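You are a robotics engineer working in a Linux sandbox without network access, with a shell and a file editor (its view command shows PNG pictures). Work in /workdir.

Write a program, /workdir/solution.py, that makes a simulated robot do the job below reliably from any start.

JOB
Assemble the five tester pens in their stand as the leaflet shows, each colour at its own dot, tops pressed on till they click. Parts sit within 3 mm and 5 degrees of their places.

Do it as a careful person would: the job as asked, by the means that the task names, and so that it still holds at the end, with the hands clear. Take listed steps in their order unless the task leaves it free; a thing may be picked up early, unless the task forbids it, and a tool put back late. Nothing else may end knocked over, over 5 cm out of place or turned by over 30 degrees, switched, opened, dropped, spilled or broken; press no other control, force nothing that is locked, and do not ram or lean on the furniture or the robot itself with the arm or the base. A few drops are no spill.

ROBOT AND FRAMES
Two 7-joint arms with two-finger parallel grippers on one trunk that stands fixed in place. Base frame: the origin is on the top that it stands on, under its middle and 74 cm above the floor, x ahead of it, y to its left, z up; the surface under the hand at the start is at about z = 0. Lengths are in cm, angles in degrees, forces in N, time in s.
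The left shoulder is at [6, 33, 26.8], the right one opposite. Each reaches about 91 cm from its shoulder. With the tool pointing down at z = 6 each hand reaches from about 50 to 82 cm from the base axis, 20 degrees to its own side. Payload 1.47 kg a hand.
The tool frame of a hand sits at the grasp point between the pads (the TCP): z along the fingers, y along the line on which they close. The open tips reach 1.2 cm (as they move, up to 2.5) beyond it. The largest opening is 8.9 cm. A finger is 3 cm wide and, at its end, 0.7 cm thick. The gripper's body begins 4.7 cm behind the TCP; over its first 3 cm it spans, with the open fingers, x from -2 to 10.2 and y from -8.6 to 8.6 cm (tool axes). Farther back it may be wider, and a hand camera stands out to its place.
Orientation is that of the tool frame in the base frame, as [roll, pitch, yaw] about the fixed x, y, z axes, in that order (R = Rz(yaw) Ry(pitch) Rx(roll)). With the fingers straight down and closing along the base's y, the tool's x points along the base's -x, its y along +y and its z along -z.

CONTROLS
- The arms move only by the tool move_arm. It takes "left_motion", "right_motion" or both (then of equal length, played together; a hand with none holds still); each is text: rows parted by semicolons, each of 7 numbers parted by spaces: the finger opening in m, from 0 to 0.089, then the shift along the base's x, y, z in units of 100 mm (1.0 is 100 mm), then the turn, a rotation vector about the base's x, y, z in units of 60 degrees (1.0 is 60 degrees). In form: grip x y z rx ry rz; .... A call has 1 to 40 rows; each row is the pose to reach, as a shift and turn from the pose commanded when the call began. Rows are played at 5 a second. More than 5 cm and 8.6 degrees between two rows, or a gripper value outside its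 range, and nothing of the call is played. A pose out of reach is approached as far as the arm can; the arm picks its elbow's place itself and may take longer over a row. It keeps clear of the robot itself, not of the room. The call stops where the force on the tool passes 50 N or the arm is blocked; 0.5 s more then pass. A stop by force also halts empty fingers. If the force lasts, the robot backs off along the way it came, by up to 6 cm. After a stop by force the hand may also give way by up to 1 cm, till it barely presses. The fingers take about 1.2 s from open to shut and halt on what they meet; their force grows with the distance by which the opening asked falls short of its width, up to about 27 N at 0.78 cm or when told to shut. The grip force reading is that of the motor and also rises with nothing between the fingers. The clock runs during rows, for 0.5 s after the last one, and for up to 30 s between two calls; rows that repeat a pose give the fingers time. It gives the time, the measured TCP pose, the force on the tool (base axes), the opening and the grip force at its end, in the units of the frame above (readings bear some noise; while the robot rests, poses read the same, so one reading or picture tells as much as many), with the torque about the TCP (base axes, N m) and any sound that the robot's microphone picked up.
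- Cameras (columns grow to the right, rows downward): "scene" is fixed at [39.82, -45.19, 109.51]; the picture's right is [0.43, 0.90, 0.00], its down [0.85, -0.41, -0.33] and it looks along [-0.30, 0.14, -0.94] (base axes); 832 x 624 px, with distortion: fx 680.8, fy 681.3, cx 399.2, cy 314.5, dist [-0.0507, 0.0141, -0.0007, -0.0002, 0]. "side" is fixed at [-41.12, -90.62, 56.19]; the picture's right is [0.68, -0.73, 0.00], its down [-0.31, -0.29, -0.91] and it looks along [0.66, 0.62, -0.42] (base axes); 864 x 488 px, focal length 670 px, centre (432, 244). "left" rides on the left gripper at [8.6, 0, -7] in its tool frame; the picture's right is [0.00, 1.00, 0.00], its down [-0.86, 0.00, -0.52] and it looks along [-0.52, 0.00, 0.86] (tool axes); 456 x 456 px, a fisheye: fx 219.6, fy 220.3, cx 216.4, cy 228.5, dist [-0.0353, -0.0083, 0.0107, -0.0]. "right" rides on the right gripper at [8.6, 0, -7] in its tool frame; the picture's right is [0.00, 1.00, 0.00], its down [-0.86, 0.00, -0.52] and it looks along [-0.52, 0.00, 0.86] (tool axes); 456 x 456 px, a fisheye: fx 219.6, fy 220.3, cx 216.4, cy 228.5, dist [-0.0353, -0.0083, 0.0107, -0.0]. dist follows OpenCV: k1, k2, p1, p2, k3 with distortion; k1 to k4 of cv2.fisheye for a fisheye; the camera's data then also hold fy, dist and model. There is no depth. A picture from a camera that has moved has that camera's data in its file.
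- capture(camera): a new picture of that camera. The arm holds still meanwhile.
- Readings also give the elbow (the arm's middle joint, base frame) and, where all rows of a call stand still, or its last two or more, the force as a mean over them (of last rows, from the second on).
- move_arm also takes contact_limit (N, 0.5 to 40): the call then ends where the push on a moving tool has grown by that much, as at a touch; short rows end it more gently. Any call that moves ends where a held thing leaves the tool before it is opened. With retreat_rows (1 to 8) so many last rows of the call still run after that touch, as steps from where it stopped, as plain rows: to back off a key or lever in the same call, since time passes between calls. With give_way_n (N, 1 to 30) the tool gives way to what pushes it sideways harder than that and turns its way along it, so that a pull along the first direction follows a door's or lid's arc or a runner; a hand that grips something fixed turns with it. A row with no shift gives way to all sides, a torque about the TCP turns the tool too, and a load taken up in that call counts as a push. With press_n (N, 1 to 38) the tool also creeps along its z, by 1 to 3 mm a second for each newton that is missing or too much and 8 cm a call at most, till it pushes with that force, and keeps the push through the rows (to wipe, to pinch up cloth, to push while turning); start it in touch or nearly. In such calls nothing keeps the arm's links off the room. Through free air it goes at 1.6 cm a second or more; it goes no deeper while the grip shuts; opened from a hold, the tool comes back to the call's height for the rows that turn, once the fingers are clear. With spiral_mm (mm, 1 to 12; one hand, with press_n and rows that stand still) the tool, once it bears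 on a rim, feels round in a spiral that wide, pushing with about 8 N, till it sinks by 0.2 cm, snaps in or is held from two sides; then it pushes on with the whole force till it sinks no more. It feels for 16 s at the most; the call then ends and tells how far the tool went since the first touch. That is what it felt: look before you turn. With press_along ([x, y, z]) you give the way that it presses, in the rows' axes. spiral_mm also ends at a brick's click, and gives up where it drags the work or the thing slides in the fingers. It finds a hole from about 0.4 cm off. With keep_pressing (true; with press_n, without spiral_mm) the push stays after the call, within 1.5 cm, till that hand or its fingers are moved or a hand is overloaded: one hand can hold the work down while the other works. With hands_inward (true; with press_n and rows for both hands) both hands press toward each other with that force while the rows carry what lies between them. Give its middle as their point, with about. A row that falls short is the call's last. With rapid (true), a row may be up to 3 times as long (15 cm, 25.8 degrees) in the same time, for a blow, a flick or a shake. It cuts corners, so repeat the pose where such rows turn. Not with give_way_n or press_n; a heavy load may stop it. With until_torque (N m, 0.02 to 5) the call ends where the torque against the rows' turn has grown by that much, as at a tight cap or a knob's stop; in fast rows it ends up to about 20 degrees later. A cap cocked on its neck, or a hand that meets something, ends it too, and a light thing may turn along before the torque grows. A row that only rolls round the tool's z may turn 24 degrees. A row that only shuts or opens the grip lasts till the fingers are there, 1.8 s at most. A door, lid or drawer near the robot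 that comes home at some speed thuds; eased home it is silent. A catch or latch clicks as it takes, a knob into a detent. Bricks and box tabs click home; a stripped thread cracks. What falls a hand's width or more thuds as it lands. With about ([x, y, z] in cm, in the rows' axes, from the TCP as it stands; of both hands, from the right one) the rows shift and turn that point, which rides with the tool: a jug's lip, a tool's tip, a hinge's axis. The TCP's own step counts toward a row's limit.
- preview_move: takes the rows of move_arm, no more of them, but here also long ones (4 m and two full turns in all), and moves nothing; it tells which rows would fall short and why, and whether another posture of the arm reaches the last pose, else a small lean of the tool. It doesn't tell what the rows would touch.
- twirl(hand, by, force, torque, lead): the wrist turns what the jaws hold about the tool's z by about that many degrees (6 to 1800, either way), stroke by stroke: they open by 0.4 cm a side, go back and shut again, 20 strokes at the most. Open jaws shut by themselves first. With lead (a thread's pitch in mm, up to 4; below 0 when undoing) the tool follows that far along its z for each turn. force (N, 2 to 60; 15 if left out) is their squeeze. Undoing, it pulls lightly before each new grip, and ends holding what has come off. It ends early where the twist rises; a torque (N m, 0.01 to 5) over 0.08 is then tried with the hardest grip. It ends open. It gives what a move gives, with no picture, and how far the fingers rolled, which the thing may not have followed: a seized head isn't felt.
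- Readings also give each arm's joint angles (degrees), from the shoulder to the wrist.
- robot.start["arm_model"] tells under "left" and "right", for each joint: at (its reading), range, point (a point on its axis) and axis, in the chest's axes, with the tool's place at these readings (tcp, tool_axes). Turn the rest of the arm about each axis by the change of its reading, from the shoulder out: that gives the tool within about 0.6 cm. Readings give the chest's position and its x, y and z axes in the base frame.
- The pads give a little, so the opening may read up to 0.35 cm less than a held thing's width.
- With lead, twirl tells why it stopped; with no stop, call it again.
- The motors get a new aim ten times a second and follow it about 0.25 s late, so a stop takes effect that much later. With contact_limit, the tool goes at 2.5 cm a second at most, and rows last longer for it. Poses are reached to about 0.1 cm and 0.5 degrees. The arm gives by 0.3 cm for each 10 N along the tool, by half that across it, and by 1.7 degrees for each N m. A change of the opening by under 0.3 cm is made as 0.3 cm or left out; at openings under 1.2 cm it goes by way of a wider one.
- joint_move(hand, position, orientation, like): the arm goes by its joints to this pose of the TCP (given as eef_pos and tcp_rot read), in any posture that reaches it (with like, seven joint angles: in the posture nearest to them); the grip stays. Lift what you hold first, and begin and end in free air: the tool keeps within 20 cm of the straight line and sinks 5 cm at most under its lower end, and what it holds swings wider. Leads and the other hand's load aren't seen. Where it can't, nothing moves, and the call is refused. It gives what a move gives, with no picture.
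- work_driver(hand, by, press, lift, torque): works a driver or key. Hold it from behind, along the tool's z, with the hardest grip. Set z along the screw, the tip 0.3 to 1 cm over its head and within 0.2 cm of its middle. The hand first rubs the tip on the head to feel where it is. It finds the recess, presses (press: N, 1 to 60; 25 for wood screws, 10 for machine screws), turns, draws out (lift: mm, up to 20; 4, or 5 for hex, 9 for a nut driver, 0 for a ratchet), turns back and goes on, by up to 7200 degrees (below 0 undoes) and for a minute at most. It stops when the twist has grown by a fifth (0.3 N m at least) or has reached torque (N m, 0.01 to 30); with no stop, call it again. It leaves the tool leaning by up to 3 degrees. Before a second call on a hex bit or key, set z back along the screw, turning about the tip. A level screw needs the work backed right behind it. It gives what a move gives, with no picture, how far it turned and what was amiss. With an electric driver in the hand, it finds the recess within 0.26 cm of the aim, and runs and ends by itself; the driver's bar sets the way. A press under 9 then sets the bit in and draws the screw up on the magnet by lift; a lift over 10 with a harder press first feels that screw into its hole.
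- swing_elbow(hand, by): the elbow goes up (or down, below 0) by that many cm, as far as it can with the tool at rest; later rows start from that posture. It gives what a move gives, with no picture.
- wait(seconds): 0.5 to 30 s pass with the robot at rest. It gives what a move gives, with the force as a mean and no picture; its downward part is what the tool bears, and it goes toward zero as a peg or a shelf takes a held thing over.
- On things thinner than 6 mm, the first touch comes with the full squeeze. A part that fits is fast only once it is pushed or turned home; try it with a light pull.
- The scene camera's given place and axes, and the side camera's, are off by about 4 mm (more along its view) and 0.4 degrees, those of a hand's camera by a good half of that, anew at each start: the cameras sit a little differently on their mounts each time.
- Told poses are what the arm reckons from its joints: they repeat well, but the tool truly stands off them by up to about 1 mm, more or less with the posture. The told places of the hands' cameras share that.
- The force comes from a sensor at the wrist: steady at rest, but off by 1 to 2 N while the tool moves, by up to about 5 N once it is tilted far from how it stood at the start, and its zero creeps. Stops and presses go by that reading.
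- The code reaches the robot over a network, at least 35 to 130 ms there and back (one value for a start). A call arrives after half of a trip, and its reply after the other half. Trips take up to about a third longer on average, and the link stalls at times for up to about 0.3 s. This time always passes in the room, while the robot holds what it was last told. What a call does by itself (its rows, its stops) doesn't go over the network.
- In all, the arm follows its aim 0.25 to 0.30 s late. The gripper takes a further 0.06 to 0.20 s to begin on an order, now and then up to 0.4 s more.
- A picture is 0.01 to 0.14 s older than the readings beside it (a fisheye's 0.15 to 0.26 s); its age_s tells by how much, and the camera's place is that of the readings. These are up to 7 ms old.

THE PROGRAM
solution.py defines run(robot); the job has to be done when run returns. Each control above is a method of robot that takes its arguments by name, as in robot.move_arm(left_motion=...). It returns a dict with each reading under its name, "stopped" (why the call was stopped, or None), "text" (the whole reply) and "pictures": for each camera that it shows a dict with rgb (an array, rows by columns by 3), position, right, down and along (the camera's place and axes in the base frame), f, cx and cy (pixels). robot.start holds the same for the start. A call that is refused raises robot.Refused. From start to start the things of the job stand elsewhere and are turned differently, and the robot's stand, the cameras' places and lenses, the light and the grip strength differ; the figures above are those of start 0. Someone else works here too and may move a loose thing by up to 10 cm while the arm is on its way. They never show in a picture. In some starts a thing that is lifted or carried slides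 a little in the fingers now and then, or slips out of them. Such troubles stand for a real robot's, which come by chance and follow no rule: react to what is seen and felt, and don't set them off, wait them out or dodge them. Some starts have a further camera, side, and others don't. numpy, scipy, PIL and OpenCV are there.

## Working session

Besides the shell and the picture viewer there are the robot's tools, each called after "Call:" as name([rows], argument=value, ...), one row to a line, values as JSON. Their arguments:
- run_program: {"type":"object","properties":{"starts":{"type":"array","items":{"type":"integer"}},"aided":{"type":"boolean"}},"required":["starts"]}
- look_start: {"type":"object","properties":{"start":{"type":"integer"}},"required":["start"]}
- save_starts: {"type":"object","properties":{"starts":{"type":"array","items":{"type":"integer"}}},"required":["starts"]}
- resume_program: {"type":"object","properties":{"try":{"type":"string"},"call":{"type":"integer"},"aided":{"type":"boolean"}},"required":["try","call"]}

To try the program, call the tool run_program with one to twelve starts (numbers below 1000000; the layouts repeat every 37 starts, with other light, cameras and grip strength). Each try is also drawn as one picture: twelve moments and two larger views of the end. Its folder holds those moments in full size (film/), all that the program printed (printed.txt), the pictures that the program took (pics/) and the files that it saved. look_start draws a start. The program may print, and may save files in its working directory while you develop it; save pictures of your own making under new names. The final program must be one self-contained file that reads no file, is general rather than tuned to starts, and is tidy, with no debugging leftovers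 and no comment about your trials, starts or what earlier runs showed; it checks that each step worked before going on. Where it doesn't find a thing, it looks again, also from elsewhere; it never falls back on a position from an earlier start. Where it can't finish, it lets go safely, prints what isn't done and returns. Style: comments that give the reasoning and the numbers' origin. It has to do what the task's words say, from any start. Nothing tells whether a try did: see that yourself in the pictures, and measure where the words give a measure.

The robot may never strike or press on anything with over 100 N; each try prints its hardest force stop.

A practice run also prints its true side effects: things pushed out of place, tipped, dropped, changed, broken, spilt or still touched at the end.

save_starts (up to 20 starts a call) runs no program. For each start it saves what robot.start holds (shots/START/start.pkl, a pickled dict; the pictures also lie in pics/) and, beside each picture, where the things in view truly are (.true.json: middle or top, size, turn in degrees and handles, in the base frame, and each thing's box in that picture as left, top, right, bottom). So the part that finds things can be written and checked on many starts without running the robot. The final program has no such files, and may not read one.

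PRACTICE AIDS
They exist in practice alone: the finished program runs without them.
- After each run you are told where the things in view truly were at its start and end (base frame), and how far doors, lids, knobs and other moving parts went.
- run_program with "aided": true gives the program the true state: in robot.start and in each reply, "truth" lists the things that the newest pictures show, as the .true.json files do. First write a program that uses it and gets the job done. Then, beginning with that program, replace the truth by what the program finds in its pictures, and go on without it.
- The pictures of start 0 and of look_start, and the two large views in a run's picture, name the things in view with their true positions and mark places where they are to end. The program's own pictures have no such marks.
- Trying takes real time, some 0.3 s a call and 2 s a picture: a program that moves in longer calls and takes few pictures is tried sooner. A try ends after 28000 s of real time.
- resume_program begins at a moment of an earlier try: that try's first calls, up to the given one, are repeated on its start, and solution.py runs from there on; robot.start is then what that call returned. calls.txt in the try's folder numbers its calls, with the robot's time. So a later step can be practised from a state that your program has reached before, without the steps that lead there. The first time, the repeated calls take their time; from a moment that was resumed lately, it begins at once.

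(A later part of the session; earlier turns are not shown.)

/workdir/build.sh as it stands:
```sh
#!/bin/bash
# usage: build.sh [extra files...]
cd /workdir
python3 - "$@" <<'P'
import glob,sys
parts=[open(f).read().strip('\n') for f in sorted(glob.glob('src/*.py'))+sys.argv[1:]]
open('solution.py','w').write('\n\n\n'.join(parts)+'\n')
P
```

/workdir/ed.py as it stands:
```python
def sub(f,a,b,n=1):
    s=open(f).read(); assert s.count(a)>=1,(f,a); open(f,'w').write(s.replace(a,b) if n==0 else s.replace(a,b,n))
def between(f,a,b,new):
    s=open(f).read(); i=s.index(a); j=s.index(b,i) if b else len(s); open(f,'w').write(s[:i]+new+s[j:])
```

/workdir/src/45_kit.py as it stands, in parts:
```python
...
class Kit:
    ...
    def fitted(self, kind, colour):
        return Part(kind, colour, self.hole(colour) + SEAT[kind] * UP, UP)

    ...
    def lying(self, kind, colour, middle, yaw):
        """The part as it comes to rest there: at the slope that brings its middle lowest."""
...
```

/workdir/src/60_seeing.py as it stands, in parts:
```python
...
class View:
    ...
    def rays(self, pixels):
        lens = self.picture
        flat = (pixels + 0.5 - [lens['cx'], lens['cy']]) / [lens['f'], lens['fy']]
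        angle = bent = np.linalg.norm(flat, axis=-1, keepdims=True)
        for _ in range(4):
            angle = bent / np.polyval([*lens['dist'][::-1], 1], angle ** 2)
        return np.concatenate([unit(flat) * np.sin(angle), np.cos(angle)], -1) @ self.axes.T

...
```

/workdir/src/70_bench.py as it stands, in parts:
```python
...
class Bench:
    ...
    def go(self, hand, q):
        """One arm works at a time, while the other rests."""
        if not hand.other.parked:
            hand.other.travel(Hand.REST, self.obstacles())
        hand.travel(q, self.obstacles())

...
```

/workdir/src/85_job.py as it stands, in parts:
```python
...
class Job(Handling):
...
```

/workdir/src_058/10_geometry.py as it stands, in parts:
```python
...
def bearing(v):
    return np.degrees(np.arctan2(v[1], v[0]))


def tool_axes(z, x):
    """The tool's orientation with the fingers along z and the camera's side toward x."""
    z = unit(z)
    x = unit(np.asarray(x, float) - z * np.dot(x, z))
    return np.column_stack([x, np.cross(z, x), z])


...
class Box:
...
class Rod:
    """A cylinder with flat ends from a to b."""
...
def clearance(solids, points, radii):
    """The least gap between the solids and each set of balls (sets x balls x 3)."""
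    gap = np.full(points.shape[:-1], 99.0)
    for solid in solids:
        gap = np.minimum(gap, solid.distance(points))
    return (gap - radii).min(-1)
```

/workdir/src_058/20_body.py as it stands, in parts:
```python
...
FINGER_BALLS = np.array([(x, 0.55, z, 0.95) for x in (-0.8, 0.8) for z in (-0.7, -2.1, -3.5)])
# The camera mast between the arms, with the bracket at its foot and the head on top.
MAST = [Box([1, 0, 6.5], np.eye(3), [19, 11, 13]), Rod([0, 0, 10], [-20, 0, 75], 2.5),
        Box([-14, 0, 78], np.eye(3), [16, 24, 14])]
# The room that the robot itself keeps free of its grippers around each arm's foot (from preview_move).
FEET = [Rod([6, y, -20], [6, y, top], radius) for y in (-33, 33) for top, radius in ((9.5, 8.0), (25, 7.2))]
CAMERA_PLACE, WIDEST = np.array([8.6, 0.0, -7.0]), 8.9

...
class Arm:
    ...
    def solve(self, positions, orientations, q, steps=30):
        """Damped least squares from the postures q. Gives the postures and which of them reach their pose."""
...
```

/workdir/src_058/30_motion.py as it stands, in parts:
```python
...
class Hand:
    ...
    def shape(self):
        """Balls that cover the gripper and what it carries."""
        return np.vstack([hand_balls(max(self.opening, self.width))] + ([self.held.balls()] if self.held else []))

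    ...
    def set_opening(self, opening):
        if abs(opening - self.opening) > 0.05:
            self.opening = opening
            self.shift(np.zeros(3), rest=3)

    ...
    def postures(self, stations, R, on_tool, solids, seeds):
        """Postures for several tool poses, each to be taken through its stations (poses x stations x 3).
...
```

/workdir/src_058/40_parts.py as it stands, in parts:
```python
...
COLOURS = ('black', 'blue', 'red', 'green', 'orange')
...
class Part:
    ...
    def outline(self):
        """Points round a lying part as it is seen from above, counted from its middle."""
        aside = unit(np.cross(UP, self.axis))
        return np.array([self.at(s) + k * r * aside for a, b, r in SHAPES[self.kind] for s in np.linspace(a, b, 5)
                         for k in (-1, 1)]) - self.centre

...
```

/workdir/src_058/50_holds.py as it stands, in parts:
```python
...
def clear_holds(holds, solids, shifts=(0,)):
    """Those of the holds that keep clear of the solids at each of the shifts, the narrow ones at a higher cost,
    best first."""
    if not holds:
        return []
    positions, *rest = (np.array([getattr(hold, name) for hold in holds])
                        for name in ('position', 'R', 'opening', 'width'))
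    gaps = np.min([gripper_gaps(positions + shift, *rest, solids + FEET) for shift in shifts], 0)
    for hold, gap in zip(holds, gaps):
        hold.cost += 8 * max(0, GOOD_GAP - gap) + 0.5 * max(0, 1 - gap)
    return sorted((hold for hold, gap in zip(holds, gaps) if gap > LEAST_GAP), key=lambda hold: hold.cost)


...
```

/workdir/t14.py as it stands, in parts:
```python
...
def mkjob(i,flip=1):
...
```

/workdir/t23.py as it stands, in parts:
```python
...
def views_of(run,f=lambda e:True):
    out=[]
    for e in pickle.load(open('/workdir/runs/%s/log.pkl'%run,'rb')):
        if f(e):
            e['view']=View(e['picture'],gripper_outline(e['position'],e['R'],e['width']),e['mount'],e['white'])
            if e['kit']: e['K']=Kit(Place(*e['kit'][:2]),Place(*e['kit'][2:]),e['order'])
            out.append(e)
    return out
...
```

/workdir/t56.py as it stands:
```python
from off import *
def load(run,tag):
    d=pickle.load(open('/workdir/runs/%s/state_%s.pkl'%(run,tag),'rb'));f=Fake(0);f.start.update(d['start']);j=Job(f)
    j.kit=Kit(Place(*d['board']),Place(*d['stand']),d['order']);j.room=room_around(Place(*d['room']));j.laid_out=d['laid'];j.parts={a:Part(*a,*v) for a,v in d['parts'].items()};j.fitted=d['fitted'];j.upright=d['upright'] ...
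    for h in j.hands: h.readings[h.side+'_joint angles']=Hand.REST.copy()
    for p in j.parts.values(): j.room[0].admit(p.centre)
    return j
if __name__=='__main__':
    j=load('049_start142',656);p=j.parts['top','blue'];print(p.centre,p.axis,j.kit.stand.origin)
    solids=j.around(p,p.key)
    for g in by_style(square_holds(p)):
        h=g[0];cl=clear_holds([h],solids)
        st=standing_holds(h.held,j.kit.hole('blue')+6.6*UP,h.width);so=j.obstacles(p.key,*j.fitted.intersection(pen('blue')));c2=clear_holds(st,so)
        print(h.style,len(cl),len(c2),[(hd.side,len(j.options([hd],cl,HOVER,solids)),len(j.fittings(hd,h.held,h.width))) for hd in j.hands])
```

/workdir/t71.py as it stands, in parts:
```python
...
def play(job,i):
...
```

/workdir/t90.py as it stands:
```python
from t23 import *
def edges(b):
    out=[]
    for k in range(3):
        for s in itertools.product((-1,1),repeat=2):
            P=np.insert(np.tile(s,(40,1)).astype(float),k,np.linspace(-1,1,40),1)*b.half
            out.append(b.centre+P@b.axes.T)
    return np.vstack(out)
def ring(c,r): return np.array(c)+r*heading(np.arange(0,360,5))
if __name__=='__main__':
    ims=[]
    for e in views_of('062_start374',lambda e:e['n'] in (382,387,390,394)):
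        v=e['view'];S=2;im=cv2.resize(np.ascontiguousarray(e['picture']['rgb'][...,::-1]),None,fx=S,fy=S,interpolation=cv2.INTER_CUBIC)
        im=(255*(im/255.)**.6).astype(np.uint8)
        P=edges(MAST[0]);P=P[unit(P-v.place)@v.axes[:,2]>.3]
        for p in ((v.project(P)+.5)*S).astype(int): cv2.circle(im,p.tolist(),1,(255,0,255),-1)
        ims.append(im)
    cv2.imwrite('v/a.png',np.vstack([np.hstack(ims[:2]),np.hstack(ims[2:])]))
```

View /workdir/v/a.png

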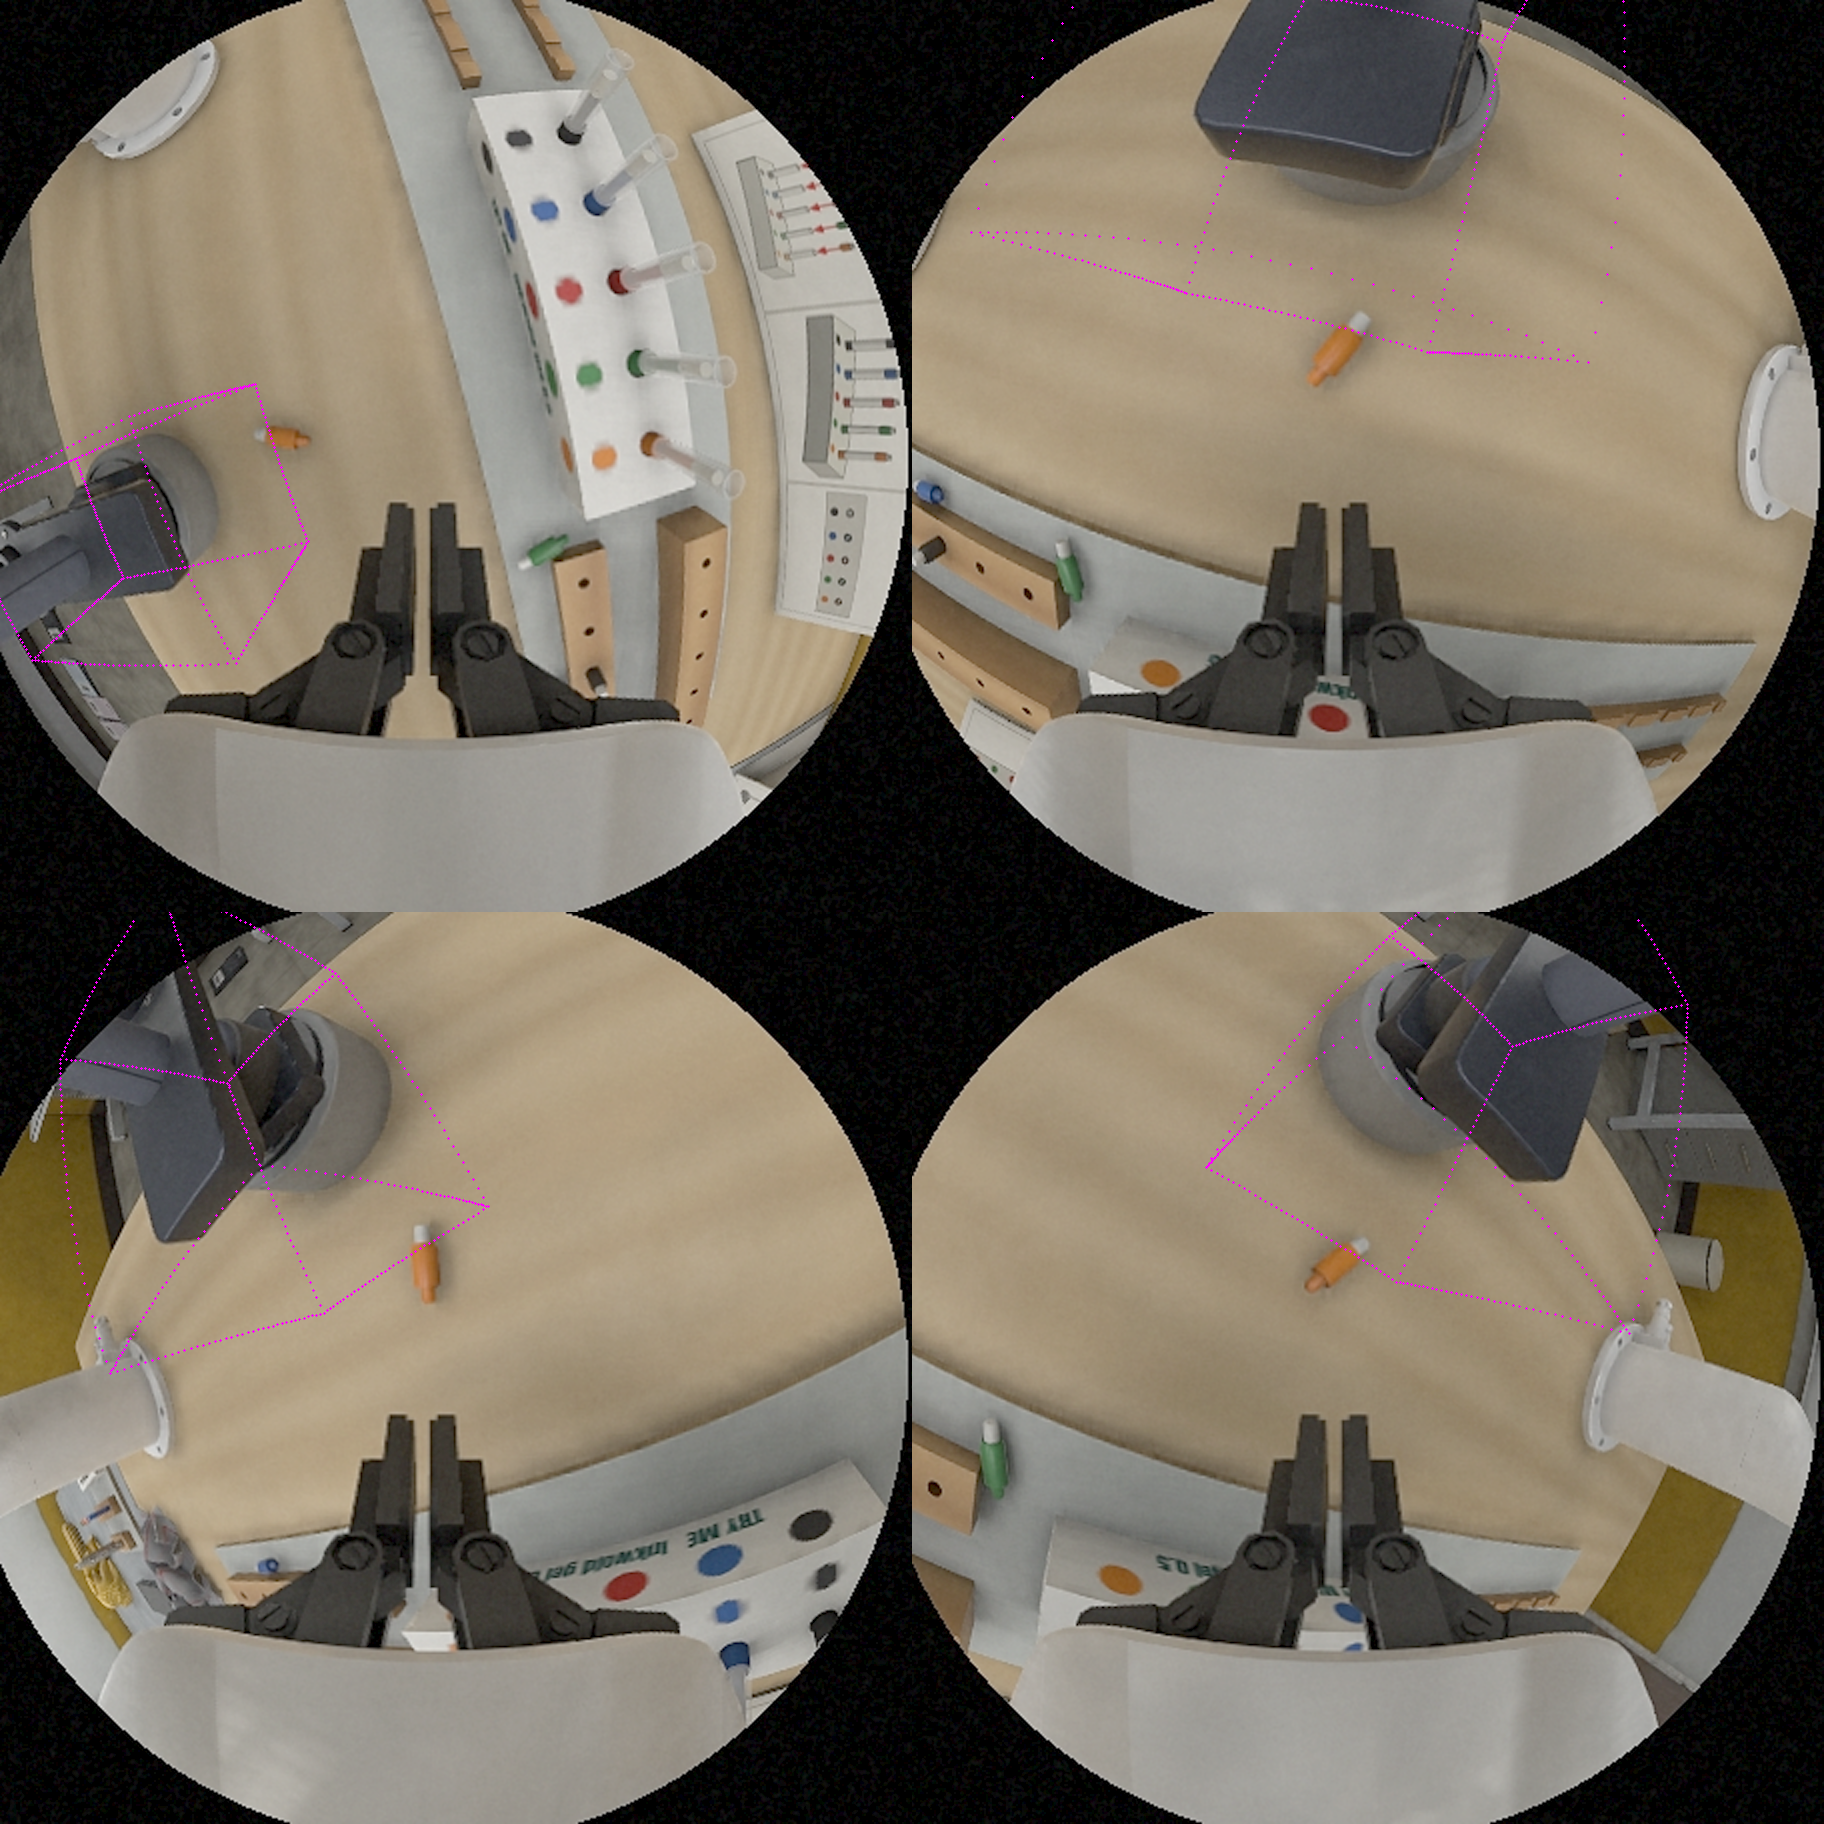

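```bash
cd /workdir; export OMP_NUM_THREADS=1; cat > t91.py <<'E'
from t90 import *
V={e['n']:e['view'] for e in views_of('062_start374',lambda e:e['n'] in (382,387,390,394))}
def tri(obs):
    A=np.zeros((3,3));b=np.zeros(3);L=[]
    for n,p in obs.items():
        d=V[n].rays(np.array(p)/2-.5);M=np.eye(3)-np.outer(d,d);A+=M;b+=M@V[n].place;L.append((M,V[n].place))
    x=np.linalg.solve(A,b);return x,[round(np.linalg.norm(M@(x-o)),2) for M,o in L]
print('+y top',tri({387:(528,155),394:(648,266)}))
print('-y top',tri({387:(285,110),390:(155,323),394:(546,166)}))
print('+y low',tri({387:(500,187),394:(618,268)}))
print('-y low',tri({387:(310,155),390:(195,328)}))
for n,ps in {390:[(390,175),(370,240),(320,280),(350,125)],394:[(410,150),(440,215),(510,243)],387:[(470,203),(400,188),(560,160)]}.items():
    for p in ps:
        d=V[n].rays(np.array(p)/2-.5);x=V[n].place-d*V[n].place[2]/d[2];print(n,x,np.hypot(*x[:2]).round(2))
E
python t91.py; grep -l preview_move *.py; 
```

```text
+y top (array([ 6.79,  2.77, 10.36]), [np.float64(0.0), np.float64(0.0)])
-y top (array([ 7.1 , -2.25, 10.81]), [np.float64(0.15), np.float64(0.24), np.float64(0.33)])
+y low (array([7.28, 2.4 , 9.47]), [np.float64(0.11), np.float64(0.11)])
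-y low (array([ 7.42, -2.05,  9.3 ]), [np.float64(0.03), np.float64(0.03)])
390 [2.11 4.32 0.  ] 4.81
390 [4.6  1.58 0.  ] 4.86
390 [ 4.52 -2.21  0.  ] 5.03
390 [-2.74  3.94  0.  ] 4.8
394 [ 2.9  -3.74  0.  ] 4.73
394 [ 5.02 -0.66  0.  ] 5.07
394 [3.78 3.42 0.  ] 5.1
387 [4.48 1.86 0.  ] 4.85
387 [ 4.56 -1.3  -0.  ] 4.74
387 [0.74 5.27 0.  ] 5.32
solution.py
```

```bash
cd /workdir; cat > e6.py <<'E'
def run(robot):
    job=Job(robot);hand=job.hands[0]
    job.room=[]
    for name,z,x in (('down cam +x',[0,0,-1],[1,0,0]),('down cam +y',[0,0,-1],[0,1,0]),('lean30 cam up',[-.5,0,-.87],[1,0,0])):
        R=tool_axes(z,x)
        q,c=hand.postures(np.array([[[24,0,22.]]]),R[None],hand.shape(),[],40)
        job.go(hand,q[0,c[0].argmin()])
        hand.set_opening(2.3)
        for y in (0,6):
          for h in (3,8,14):
            p=hand.position
            pts=[np.array([x,y,h])-p for x in [20]+list(np.arange(16,3,-.5))]
            rows='; '.join('0.023 %.4f %.4f %.4f 0 0 0'%tuple(d/10) for d in pts)
            r=robot.preview_move(left_motion=rows)
            print(name,y,h,r['text'][:330].replace('\n',' | '))
E
./build.sh e6.py
```

```text
(no output)
```

Call:
run_program(starts=[374], aided=true)

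```text
start 374: the program ran to its end; ended at 19 s after 26 calls; force stops 0; side effects: none; picture: runs/063_start374/film.png
truly, at the start (base frame, cm): black pen barrel middle [31.9, 27.4, 2.7], turned -90.0 degrees; bare black refill middle [35.5, -16.3, 6.6], turned -90.0 degrees; blue pen barrel middle [31.9, 40.0, 2.7], turned -90.0 degrees; bare blue refill middle [35.5, -28.8, 6.6], turned -90.0 degrees; red pen barrel middle [31.9, 31.6, 2.7], turned -90.0 degrees; bare red refill middle [35.5, -20.4, 6.6], turned -90.0 degrees; green pen barrel middle [31.9, 23.2, 2.7], turned -90.0 degrees; bare green refill middle [35.5, -12.1, 6.6], turned -90.0 degrees; orange pen barrel middle [31.9, 35.8, 2.7], turned -90.0 degrees; bare orange refill middle [35.5, -24.6, 6.6], turned -90.0 degrees; black pen top middle [27.6, -20.5, 3.5], turned -90.0 degrees; blue pen top middle [24.8, -22.8, 1.5], turned 5.0 degrees; red pen top middle [31.2, -30.5, 1.5], turned -93.0 degrees; green pen top middle [25.4, -9.4, 1.5], turned -73.0 degrees; orange pen top middle [27.6, -16.3, 3.5], turned -90.0 degrees; pen tester stand middle [30.8, 5.5, 3.4], turned -90.0 degrees
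truly, at the end (base frame, cm): black pen barrel middle [31.9, 27.4, 2.7], turned -90.0 degrees; bare black refill middle [35.5, -16.3, 6.6], turned -90.0 degrees; blue pen barrel middle [31.9, 40.0, 2.7], turned -90.0 degrees; bare blue refill middle [35.5, -28.8, 6.6], turned -90.0 degrees; red pen barrel middle [31.9, 31.6, 2.7], turned -90.0 degrees; bare red refill middle [35.5, -20.4, 6.6], turned -90.0 degrees; green pen barrel middle [31.9, 23.2, 2.7], turned -90.0 degrees; bare green refill middle [35.5, -12.1, 6.6], turned -90.0 degrees; orange pen barrel middle [31.9, 35.8, 2.7], turned -90.0 degrees; bare orange refill middle [35.5, -24.6, 6.6], turned -90.0 degrees; black pen top middle [27.6, -20.5, 3.5], turned -90.0 degrees; blue pen top middle [24.8, -22.8, 1.5], turned 5.0 degrees; red pen top middle [31.2, -30.5, 1.5], turned -93.0 degrees; green pen top middle [25.4, -9.4, 1.5], turned -73.0 degrees; orange pen top middle [27.6, -16.3, 3.5], turned -90.0 degrees; pen tester stand middle [30.8, 5.5, 3.4], turned -90.0 degrees
row 21, 22, 23, 24, 25, 26, 27 (row 21: the arm would meet the robot's body; short by 0.7 cm and 0.0 degrees; no clear posture reaches the last pose from here)
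down cam +x 0 8 left hand would fall short: row 23, 24, 25, 26, 27 (row 23: the arm would meet the robot's body; short by 0.4 cm and 0.0 degrees; no clear posture reaches the last pose from here)
down cam +x 0 14 left hand would fall short: row 26, 27 (row 26: the arm would meet the robot's body; short by 0.3 cm and 0.0 degrees; no clear posture reaches the last pose from here; it does with the tool turned by [-11.0, 11.0, 0.0] degrees about the base axes)
down cam +x 6 3 left hand would fall short: row 24, 25, 26, 27 (row 24: the arm would meet the robot's body; short by 0.6 cm and 0.0 degrees; no clear posture reaches the last pose from here)
down cam +x 6 8 every row is in reach
down cam +x 6 14 every row is in reach
down cam +y 0 3 left hand would fall short: row 16, 17, 18, 19, 20, 21, 22, 23, 24, 25, 26, 27 (row 16: the arm would meet the robot's body; short by 0.7 cm and 0.0 degrees; no clear posture reaches the last pose from here)
down cam +y 0 8 left hand would fall short: row 20, 21, 22, 23, 24, 25, 26, 27 (row 20: the arm would meet the robot's body; short by 0.6 cm and 0.0 degrees; no clear posture reaches the last pose from here)
down cam +y 0 14 left hand would fall short: row 23, 24, 25, 26, 27 (row 23: the arm would meet the robot's body; short by 0.6 cm and 0.0 degrees; no clear posture reaches the last pose from here)
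down cam +y 6 3 left hand would fall short: row 24, 25, 26, 27 (row 24: the arm would meet the robot's body; short by 0.5 cm and 0.0 degrees; no clear posture reaches the last pose from here)
down cam +y 6 8 every row is in reach
down cam +y 6 14 every row is in reach
lean30 cam up 0 3 left hand would fall short: row 21, 22, 23, 24, 25, 26, 27 (row 21: the arm would meet the robot's body; short by 0.6 cm and 0.0 degrees; no clear posture reaches the last pose from here)
lean30 cam up 0 8 left hand would fall short: row 24, 25, 26, 27 (row 24: the arm would meet the robot's body; short by 0.8 cm and 0.0 degrees; no clear posture reaches the last pose from here)
lean30 cam up 0 14 every row is in reach
lean30 cam up 6 3 left hand would fall short: row 25, 26, 27 (row 25: the arm would meet the robot's body; short by 0.7 cm and 0.0 degrees; no clear posture reaches the last pose from here)
lean30 cam up 6 8 every row is in reach
lean30 cam up 6 14 every row is in reach
```

```bash
cd /workdir; cat t86.py; cat t71.py; sed -n 1,60p t14.py; cat ed.py
```

```text
from t56 import *
j0=load('058_start298','685')
for x,y in [(19,61),(19,63),(30,60),(10,62),(45,55),(50,40),(5,-55),(40,-50),(55,-30),(-10,20),(-10,55),(52,-10)]:
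  out=[]
  for yaw in (0,45,90,135,180,270):
    j=load('058_start298','685');k=('top','red');p=j.parts[k]=j.kit.lying(*k,np.array([x,y,0.]),yaw);j.room[0].admit(p.centre)
    r=j.plan(p,square_holds(p),j.on_to_stand,30);t='S'
    if not r: r=j.plan(p,loose_holds(p),j.on_to_spot,30);t='L'
    out.append('%s%.0f'%(t,r.effort) if r else '-')
  print(x,y,*out,flush=True)
# coverage: one top lying at a random place
from t14 import *
def case(seed):
    rng=np.random.default_rng(seed);i=int(rng.integers(37));job=mkjob(i);kit=job.kit
    c=COLOURS[rng.integers(5)]
    for o in COLOURS:
        if o!=c: job.parts['top',o]=kit.fitted('top',o);job.fitted.add(('top',o))
    while True:
        xy=np.array([rng.uniform(-14,8.3),rng.uniform(-42,14),0]);yaw=rng.uniform(0,360);m=kit.board.at(xy)
        if clearance(kit.walls,(m+.5*UP)[None],0)<0.3 or clearance(FEET+MAST,m[None],0)<0.5: continue
        for _ in range(40):
            p=Part('top',c,m*[1,1,0]+1.55*UP-1.8*heading(yaw),heading(yaw));o=p.outline()+p.centre
            g=clearance(kit.walls,o,0)
            if g>0: break
            m=max((m+.1*heading(a) for a in range(0,360,45)),key=lambda m2:clearance(kit.walls,o+m2-m,0))
        else: continue
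        if g>1.5 and rng.random()<.7: continue
        break
    job.parts['top',c]=kit.lying('top',c,m,yaw)
    return i,job,c
def play(job,i):
    out=[];log=dry(job);job.upright=set(COLOURS)
    def mk(f,tag):
        def g(k,bound):
            p=job.parts[k]
            r=(tag=='S' or not p.upright) and (job.prospects.clear() or job.plan(p,f(p),job.on_to_stand if tag=='S' else job.on_to_spot,bound))
            if r:
                out.append('%s%s%.1f/%.0f'%(tag,'<' if r.hand.side=='left' else '',r.hold.cost,r.effort))
                if tag=='S': job.parts[k]=job.kit.fitted(*k);job.fitted.add(k)
                else: job.laid_out.add(k);e=job.placing(r.hand,r.hold.held,r.hold.R,r.hold.width);job.parts[k]=e.hold.part if e else p
            return bool(r)
        return g
    job.fit,job.move_out=mk(square_holds,'S'),mk(loose_holds,'L')
    for n in range(20):
        job.confirmed=set(job.fitted);todo=job.pending();job.unsure=set()
        if not todo: break
        for step,k in job.steps(todo):
            m=len(log)
            if step(k): break
        else: break
        if len(log)>m: out.append('[%s %s]'%('SLIDE' if job.doubtful else 'sweep',log[-1]))
        if job.doubtful:
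            job.doubtful=False;d=WAY[0]*(1-.6/np.linalg.norm(WAY[0]));B=job.kit.board;piv=B.at(np.array([0,48,0]));d=d*.88
            a=np.degrees(d[0]/74);T=turn(UP,a);d=d*[0,1,0]
            mv=lambda p:piv+T@(p-piv)+d
            job.kit.board=Place(mv(B.origin),B.yaw+a);job.kit.stand=Place(mv(job.kit.stand.origin),job.kit.stand.yaw+a)
            job.parts={b:p.placed(mv(p.tip),p.axis) if p.upright else job.kit.lying(*b,mv(p.centre),bearing(T@p.axis)) for b,p in job.parts.items()}
    return out,todo
if __name__=='__main__':
    for seed in (range(int(sys.argv[1]),int(sys.argv[2]),2) if sys.argv[1]!='l' else map(int,sys.argv[2:])):
        t=time.time();i,job,c=case(seed);p=job.parts['top',c];loc=(p.centre-job.kit.board.origin)[:2];S=job.kit.stand.origin[:2].copy()
        out,todo=play(job,i)
        print(seed,'S',S,'at',p.centre[:2].round(1),'rel',loc.round(1),'%.0f'%bearing(p.axis),*out,'STUCK' if todo else '','%.0fs'%(time.time()-t),flush=True)
from tw import *
def mkjob(i,flip=1):
    Sx,Sy,fix,parts=world(i)
    job=Job(Fake(i));job.kit=kit=Kit(Place([Sx+1,Sy,.9],0),Place([Sx,Sy,5.9],0),list(COLOURS));job.room=room_around(kit.board);job.board_home=kit.board.origin
    for h in job.hands: h.readings[h.side+'_joint angles']=Hand.REST.copy()
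    job.hands[1].readings['right_joint angles']=Hand.REST+[0,20,0,0,0,0,0]
    for c in COLOURS:
        for k in ('barrel','refill'): job.parts[k,c]=kit.fitted(k,c);job.fitted.add((k,c))
        p=parts['top',c]
        job.parts['top',c]=p if p.upright else kit.lying('top',c,p.centre,bearing(p.axis*flip))
    return job
WAY=[0]
def dry(job):
    log=[]
    def push(option,way,force):
        WAY[0]=way
        log.append('%s %.0f,%.0f c%.1f'%(option.hand.side[0],*way[:2],option.cost));return np.linalg.norm(way)
    job.push=push;return log
if __name__=='__main__':
  for i in [int(a) for a in sys.argv[2:]] or range(int(sys.argv[1]),37,2):
    job=mkjob(i);out=[];t=time.time();log=dry(job);job.upright=set(COLOURS)
    def mk(f,tag):
        def g(k,bound):
            p=job.parts[k]
            r=(tag=='S' or not p.upright) and (job.prospects.clear() or job.plan(p,f(p),job.on_to_stand if tag=='S' else job.on_to_spot,bound))
            if r:
                if not p.upright and (tag=='L' or k not in job.laid_out): out.append('%s:%s%s%s%.1f/%.0f'%(k[1][:3],tag,'e' if r.hold.width>3 else '','<' if r.hand.side=='left' else '',r.hold.cost,r.effort))
                if tag=='S': job.parts[k]=job.kit.fitted(*k);job.fitted.add(k)
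                else: job.laid_out.add(k);e=job.placing(r.hand,r.hold.held,r.hold.R,r.hold.width);job.parts[k]=e.hold.part;out[-1]+='>%.0f'%e.cost
            return bool(r)
        return g
    job.fit,job.move_out=mk(square_holds,'S'),mk(loose_holds,'L')
    for n in range(20):
        job.confirmed=set(job.fitted);todo=job.pending();job.unsure=set()
        if not todo: break
        for step,k in job.steps(todo):
            m=len(log)
            if step(k): break
        else: break
        if len(log)>m:
            out.append('[%s %s %s]'%('SLIDE' if job.doubtful else 'sweep',k[1][:3],log[-1]))
        if job.doubtful:
            job.doubtful=False;d=WAY[0]*(1-.6/np.linalg.norm(WAY[0]));B=job.kit.board;piv=B.at(np.array([0,48,0]));d=d*.88
            a=np.degrees(d[0]/74);T=turn(UP,a);d=d*[0,1,0]
            mv=lambda p:piv+T@(p-piv)+d
            job.kit.board=Place(mv(B.origin),B.yaw+a);job.kit.stand=Place(mv(job.kit.stand.origin),job.kit.stand.yaw+a)
            job.parts={b:p.placed(mv(p.tip),p.axis) if p.upright else job.kit.lying(*b,mv(p.centre),bearing(T@p.axis)) for b,p in job.parts.items()}
    print(i,*out,'STUCK' if todo else '',*[k[1] for k in todo],'%.0fs'%(time.time()-t),flush=True)
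def sub(f,a,b,n=1):
    s=open(f).read(); assert s.count(a)>=1,(f,a); open(f,'w').write(s.replace(a,b) if n==0 else s.replace(a,b,n))
def between(f,a,b,new):
    s=open(f).read(); i=s.index(a); j=s.index(b,i) if b else len(s); open(f,'w').write(s[:i]+new+s[j:])
```

```bash
cd /workdir; export OMP_NUM_THREADS=1; cp -r src src_063; cat > t92.py <<'E'
# coverage: one top lying between the mast and the stand
from t71 import *
def case2(seed):
    rng=np.random.default_rng(seed)
    i=int(rng.integers(37));job=mkjob(i);kit=job.kit
    c=COLOURS[rng.integers(5)]
    for o in COLOURS:
        if o!=c: job.parts['top',o]=kit.fitted('top',o);job.fitted.add(('top',o))
    while True:
        m=np.array([rng.uniform(5,kit.stand.origin[0]-4.5),rng.uniform(-13,11),0]);yaw=rng.uniform(0,360)
        p=kit.lying('top',c,m,yaw)
        if np.hypot(*m[:2])>7 and clearance(kit.walls,p.outline()+p.centre,0)>0 and abs(p.axis[2])<.1: break
    job.parts['top',c]=p
    return i,job,c
if __name__=='__main__':
  for seed in (range(int(sys.argv[1]),int(sys.argv[2]),2) if sys.argv[1]!='l' else map(int,sys.argv[2:])):
    t=time.time();i,job,c=case2(seed);p=job.parts['top',c];S=job.kit.stand.origin[:2].copy()
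    out,todo=play(job,i)
    print(seed,'S',S,'at',p.centre[:2].round(1),'%.0f'%bearing(p.axis),*out,'STUCK' if todo else '','%.0fs'%(time.time()-t),flush=True)
E
(timeout 280 python t92.py 0 40 > a.txt &  timeout 280 python t92.py 1 40 > b.txt; wait); sort -n a.txt b.txt | cut -c1-150
```

```text
0 S [20.8  5.5] at [  8. -12.] 6 L2.5/6 S0.5/5  18s
1 S [ 20.8 -14.5] at [ 8.5 -2.8] -62 STUCK 44s
2 S [ 25.8 -14.5] at [9.9 6.5] 33 L9.4/12 S0.3/4  32s
3 S [ 25.8 -14.5] at [8.9 6.2] -150 STUCK 44s
4 S [ 25.8 -14.5] at [13.3 10.4] 29 S0.5/3  0s
5 S [20.8  5.5] at [14.1 -0.6] 103 STUCK 16s
6 S [20.8  5.5] at [ 8.9 -4.1] 135 STUCK 43s
7 S [ 20.8 -14.5] at [15.1  5.6] 81 S0.4/6  0s
8 S [ 25.8 -14.5] at [21.1 -5.4] -76 [sweep r 0,5 c3.6] L0.9/2 S<0.3/6  13s
9 S [ 25.8 -19.5] at [9.7 1.5] -80 STUCK 42s
10 S [20.8 -4.5] at [7.3 6.9] 54 STUCK 43s
11 S [30.8  5.5] at [15.6  1.4] 10 L4.5/8 S<0.3/4  16s
12 S [30.8  5.5] at [25.2 -8.5] 65 L0.8/2 S0.5/3  5s
13 S [ 20.8 -19.5] at [14.7  6.5] 94 L1.8/4 S0.3/2  15s
14 S [ 25.8 -14.5] at [10.9  3.9] -50 STUCK 43s
15 S [ 20.8 -14.5] at [14.2 -4.7] 16 STUCK 16s
16 S [20.8 -9.5] at [  9.9 -10.7] 125 [sweep l 3,0 c3.9] [SLIDE r 0,5 c1.4] STUCK 58s
17 S [ 25.8 -19.5] at [7.6 0.4] 133 STUCK 44s
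19 S [20.8 -4.5] at [15.5 -6.4] 22 STUCK 6s
21 S [ 25.8 -19.5] at [14.9  4. ] 32 S0.8/6  0s
23 S [30.8 -4.5] at [18.7 -9.9] 41 S0.5/4  1s
```

```bash
cd /workdir; export OMP_NUM_THREADS=1; python - <<'E'
from ed import *
between('src/20_body.py','# The camera mast between','CAMERA_PLACE,','''# The camera mast between the arms, measured in the pictures: its bracket, its pole and its head.
MAST = [Box([-0.5, 0, 10], np.eye(3), [16, 5.6, 2]), Rod([0, 0, 10], [-20, 0, 75], 2.5),
        Box([-14, 0, 78], np.eye(3), [16, 24, 14])]
# The room that the robot itself keeps free of its grippers around each arm's foot (from preview_move).
FEET = [Rod([6, y, -20], [6, y, top], radius) for y in (-33, 33) for top, radius in ((9.5, 8.0), (25, 7.2))]
''')
sub('src/20_body.py','its bracket, its pole and its head.\nMAST = [','its foot, bracket, pole and head.\nMAST = [Rod([0, 0, -20], [0, 0, 9], 5), ')
sub('src/20_body.py',', Rod([0, 0, 10], [-20, 0, 75], 2.5),\n        Box',',\n        Rod([0, 0, 10], [-20, 0, 75], 2.5), Box')
sub('src/50_holds.py','solids + FEET)','solids + FEET + MAST)')
E
grep -n "MAST" src/*.py
(timeout 400 python t92.py 0 40 > a.txt &  timeout 400 python t92.py 1 40 > b.txt; wait); sort -n a.txt b.txt | cut -c1-150
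```

```text
src/20_body.py:27:MAST = [Rod([0, 0, -20], [0, 0, 9], 5), Box([-0.5, 0, 10], np.eye(3), [16, 5.6, 2]),
src/30_motion.py:97:        around, body = (clearance(these, centres[:, free:], radii[free:]) for these in (solids, MAST + [other]))
src/45_kit.py:79:        return spots[clearance(FEET + MAST, spots[:, None], 0) > 8]
src/50_holds.py:160:    gaps = np.min([gripper_gaps(positions + shift, *rest, solids + FEET + MAST) for shift in shifts], 0)
src/80_handling.py:216:            room = np.min([room, clearance([pens], cores, 0), clearance(MAST + FEET, cores, 3)], 0)
0 S [20.8  5.5] at [  8. -12.] 6 S0.8/5  1s
1 S [ 20.8 -14.5] at [ 8.5 -2.8] -62 STUCK 7s
2 S [ 25.8 -14.5] at [9.9 6.5] 33 S0.8/4  1s
3 S [ 25.8 -14.5] at [8.9 6.2] -150 L1.1/3 S0.6/5  6s
4 S [ 25.8 -14.5] at [13.3 10.4] 29 S0.3/3  1s
5 S [20.8  5.5] at [14.1 -0.6] 103 STUCK 6s
6 S [20.8  5.5] at [ 8.9 -4.1] 135 L<3.3/8 S<0.5/8  4s
7 S [ 20.8 -14.5] at [15.1  5.6] 81 S0.8/5  1s
8 S [ 25.8 -14.5] at [21.1 -5.4] -76 [sweep r 0,5 c3.6] L0.9/2 S0.5/5  12s
9 S [ 25.8 -19.5] at [9.7 1.5] -80 [sweep r 0,4 c5.6] L3.8/6 S0.3/3  10s
10 S [20.8 -4.5] at [7.3 6.9] 54 S0.3/3  0s
11 S [30.8  5.5] at [15.6  1.4] 10 S0.3/3  0s
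12 S [30.8  5.5] at [25.2 -8.5] 65 L0.8/2 S0.5/2  6s
13 S [ 20.8 -19.5] at [14.7  6.5] 94 S0.5/3  1s
14 S [ 25.8 -14.5] at [10.9  3.9] -50 S0.8/5  0s
15 S [ 20.8 -14.5] at [14.2 -4.7] 16 L0.6/3 S0.5/5  6s
16 S [20.8 -9.5] at [  9.9 -10.7] 125 L<0.9/4 S0.5/5  17s
17 S [ 25.8 -19.5] at [7.6 0.4] 133 STUCK 2s
18 S [ 20.8 -19.5] at [13.1 -6.3] 30 L0.9/2 S0.5/4  16s
19 S [20.8 -4.5] at [15.5 -6.4] 22 L1.3/5 S0.3/5  8s
20 S [ 20.8 -19.5] at [ 10.2 -10.1] -172 L0.8/4 S0.6/5  13s
21 S [ 25.8 -19.5] at [14.9  4. ] 32 S0.5/5  1s
22 S [20.8 -4.5] at [  7.3 -10.9] -125 L<0.3/4 S0.3/6  17s
23 S [30.8 -4.5] at [18.7 -9.9] 41 S0.5/4  1s
24 S [30.8  5.5] at [13.6  0.8] -178 L1.0/4 S0.5/3  8s
25 S [ 25.8 -14.5] at [ 5.  -7.8] 132 L<1.2/4 S0.6/4  7s
26 S [20.8  5.5] at [  7.6 -11.4] -103 L<0.6/4 S0.8/6  18s
27 S [ 20.8 -14.5] at [  8.5 -10.1] 116 L<0.6/4 S0.6/5  14s
28 S [20.8  5.5] at [15.   5.4] 12 L7.8/11 S0.5/6  3s
29 S [ 20.8 -14.5] at [10.7 -0.5] 95 L4.0/6 S0.5/4  4s
30 S [ 30.8 -14.5] at [ 14.1 -10.8] -147 S0.6/7  0s
31 S [ 25.8 -14.5] at [ 16. -12.] 18 L<0.4/3 S<0.6/6  7s
32 S [20.8  5.5] at [11.5 -3.9] 116 STUCK 2s
33 S [20.8  5.5] at [11.4  8.8] 92 L1.0/4 S<0.5/7  5s
34 S [20.8  5.5] at [14.9 -7.2] -126 L0.9/3 S<0.3/5  11s
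35 S [ 30.8 -14.5] at [14.8  9.4] -19 S0.3/2  1s
36 S [30.8  5.5] at [13.5  8.5] 145 S0.6/6  1s
37 S [ 25.8 -14.5] at [ 15.8 -11.3] -107 L<1.1/4 S<0.5/5  12s
38 S [ 20.8 -14.5] at [7.8 4.3] -132 L3.5/6 S0.8/5  6s
39 S [ 25.8 -14.5] at [13.8 -9.7] 110 L<0.5/3 S<0.5/6  23s
```

```bash
cd /workdir; export OMP_NUM_THREADS=1; python - <<'E'
from ed import *
between('src/20_body.py','# The camera mast between','# The room that','''# The camera mast between the arms, measured in the pictures: its foot (with the 0.7 cm that the robot keeps off it),
# its bracket, its pole and its head.
MAST = [Rod([0, 0, -20], [0, 0, 9], 5.7), Box([-0.5, 0, 10], np.eye(3), [16, 5.6, 2]),
        Rod([0, 0, 10], [-20, 0, 75], 2.5), Box([-14, 0, 78], np.eye(3), [16, 24, 14])]
''')
E
cat res.sh res2.sh inj.py inj2.py; ./res.sh 062_start374 543
```

```text
#!/bin/bash
# res.sh run tag : build a program that resumes from a dumped state
cat > exp.py <<P
def run(robot):
    j=restore(robot,'/workdir/runs/$1/state_$2.pkl')
    def f():
        while j.pending(): j.advance(j.pending())
    finish(f)
P
./build.sh dbg.py exp.py
python3 -c "import pickle;print(pickle.load(open('/workdir/runs/$1/state_$2.pkl','rb'))['n'])"
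#!/bin/bash
./res.sh $1 $2; ./build.sh dbg.py inj2.py exp.py
RNG=np.random.default_rng();DROP={'barrel':RNG.integers(1,6),'refill':RNG.integers(1,6)};LEGS=[None]
def inj_take(j,r,o,**k):
    kind=o.hold.part.kind
    if kind in DROP:
        DROP[kind]-=1
        if DROP[kind]==0: LEGS[0]=1
def inj_step(h,q):
    if LEGS[0] and h.held:
        OLD(h,h.q+RNG.uniform(.1,.9)*(q-h.q));drop(h)
OLD=Hand.joint_step
def drop(h):
    LEGS[0]=None;o=h.opening;print('#%d DROP'%SPY.n,h.held.name,h.load.centre);h.set_opening(h.width+.8);h.set_opening(o);raise Trouble('dropped')
def inj_ins(j,h):
    if LEGS[0]: drop(h)
def found(j,r,k):
    t=SPY.truth.get('%s %s'%k[::-1]);print('  found',*k,j.parts[k].centre,j.parts[k].axis,t and (t['centre'],t['tilt']))
wrap(Job,'take',inj_take);wrap(Hand,'joint_step',before=inj_step);wrap(Job,'insert',before=inj_ins);wrap(Job,'search',found)
wrap(Job,'take',before=lambda j,o,**k:o.hold.part.kind!='top' and j.setbacks[o.hold.part.key]>=1 and print('#%d take'%SPY.n,o.hold.part.name,o.hand.side[0],np.array(o.hold.style),k,off(o.hold.part)))
_p=Job.pending
Job.pending=lambda j:[k for k in _p(j) if k[0]!='top']
RNG=np.random.default_rng();N=[3]
def inj_ins(j,h):
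    if N[0] and h.held.kind=='top':
        N[0]-=1
        goal=j.kit.stand.at(np.array([RNG.uniform(5.2,6),RNG.uniform(-8,8),0]))
        h.shift(3.5*UP);h.shift((goal-h.load.centre)*[1,1,0],contact_limit=2);h.shift(-(h.load.centre[2]-3)*UP,step=.5,contact_limit=1.5)
        if N[0]<2: h.shift(np.zeros(3),np.array([RNG.choice([-18,18]),RNG.uniform(-12,0),0]),contact_limit=2)
        o=h.opening;print('#%d DROP'%SPY.n,h.held.name,h.load.centre-j.kit.stand.origin);h.set_opening(h.width+.8);h.set_opening(o);h.shift(8*UP);raise Trouble('dropped')
def found(j,r,k):
    t=SPY.truth.get('%s %s'%k[::-1]);print('  found',*k,j.parts[k].centre-j.kit.stand.origin,'%.0f'%bearing(j.parts[k].axis),t and (t['centre']-j.parts[k].centre,t['tilt']))
wrap(Job,'insert',before=inj_ins);wrap(Job,'search',found);wrap(Job,'inspect',found)
543
```

Call:
resume_program(try="062_start374", call=543, aided=true)

```text
start 374: the program ran to its end; ended at 1000 s after 64 calls; force stops 0; side effects: none; picture: runs/064_start374/film.png
truly, at the start (base frame, cm): black pen barrel middle [31.9, 27.4, 2.7], turned -90.0 degrees; bare black refill middle [35.5, -16.3, 6.6], turned -90.0 degrees; blue pen barrel middle [31.9, 40.0, 2.7], turned -90.0 degrees; bare blue refill middle [35.5, -28.8, 6.6], turned -90.0 degrees; red pen barrel middle [31.9, 31.6, 2.7], turned -90.0 degrees; bare red refill middle [35.5, -20.4, 6.6], turned -90.0 degrees; green pen barrel middle [31.9, 23.2, 2.7], turned -90.0 degrees; bare green refill middle [35.5, -12.1, 6.6], turned -90.0 degrees; orange pen barrel middle [31.9, 35.8, 2.7], turned -90.0 degrees; bare orange refill middle [35.5, -24.6, 6.6], turned -90.0 degrees; black pen top middle [27.6, -20.5, 3.5], turned -90.0 degrees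; blue pen top middle [24.8, -22.8, 1.5], turned 5.0 degrees; red pen top middle [31.2, -30.5, 1.5], turned -93.0 degrees; green pen top middle [25.4, -9.4, 1.5], turned -73.0 degrees; orange pen top middle [27.6, -16.3, 3.5], turned -90.0 degrees; pen tester stand middle [30.8, 5.5, 3.4], turned -90.0 degrees
truly, at the end (base frame, cm): black pen barrel middle [31.6, 14.0, 7.4], turned -67.0 degrees; bare black refill middle [31.6, 13.9, 6.9], turned -33.0 degrees; blue pen barrel middle [31.7, 9.7, 7.4], turned -66.0 degrees; bare blue refill middle [31.7, 9.8, 6.9], turned -36.0 degrees; red pen barrel middle [31.7, 5.5, 7.4], turned -65.0 degrees; bare red refill middle [31.7, 5.5, 6.9], turned -74.0 degrees; green pen barrel middle [31.6, 1.4, 7.4], turned -67.0 degrees; bare green refill middle [31.6, 1.4, 6.9], turned -79.0 degrees; orange pen barrel middle [31.6, -2.9, 7.4], turned -90.0 degrees; bare orange refill middle [31.6, -2.9, 6.9], turned -12.0 degrees; black pen top middle [31.6, 14.0, 14.3], turned 72.0 degrees; blue pen top middle [31.7, 9.7, 14.3], turned -169.0 degrees; red pen top middle [31.7, 5.5, 14.3], turned -166.0 degrees; green pen top middle [31.6, 1.4, 14.3], turned -169.0 degrees; orange pen top middle [31.6, -2.9, 14.3], turned -107.0 degrees
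END missing [] n 607 cpu 12
```

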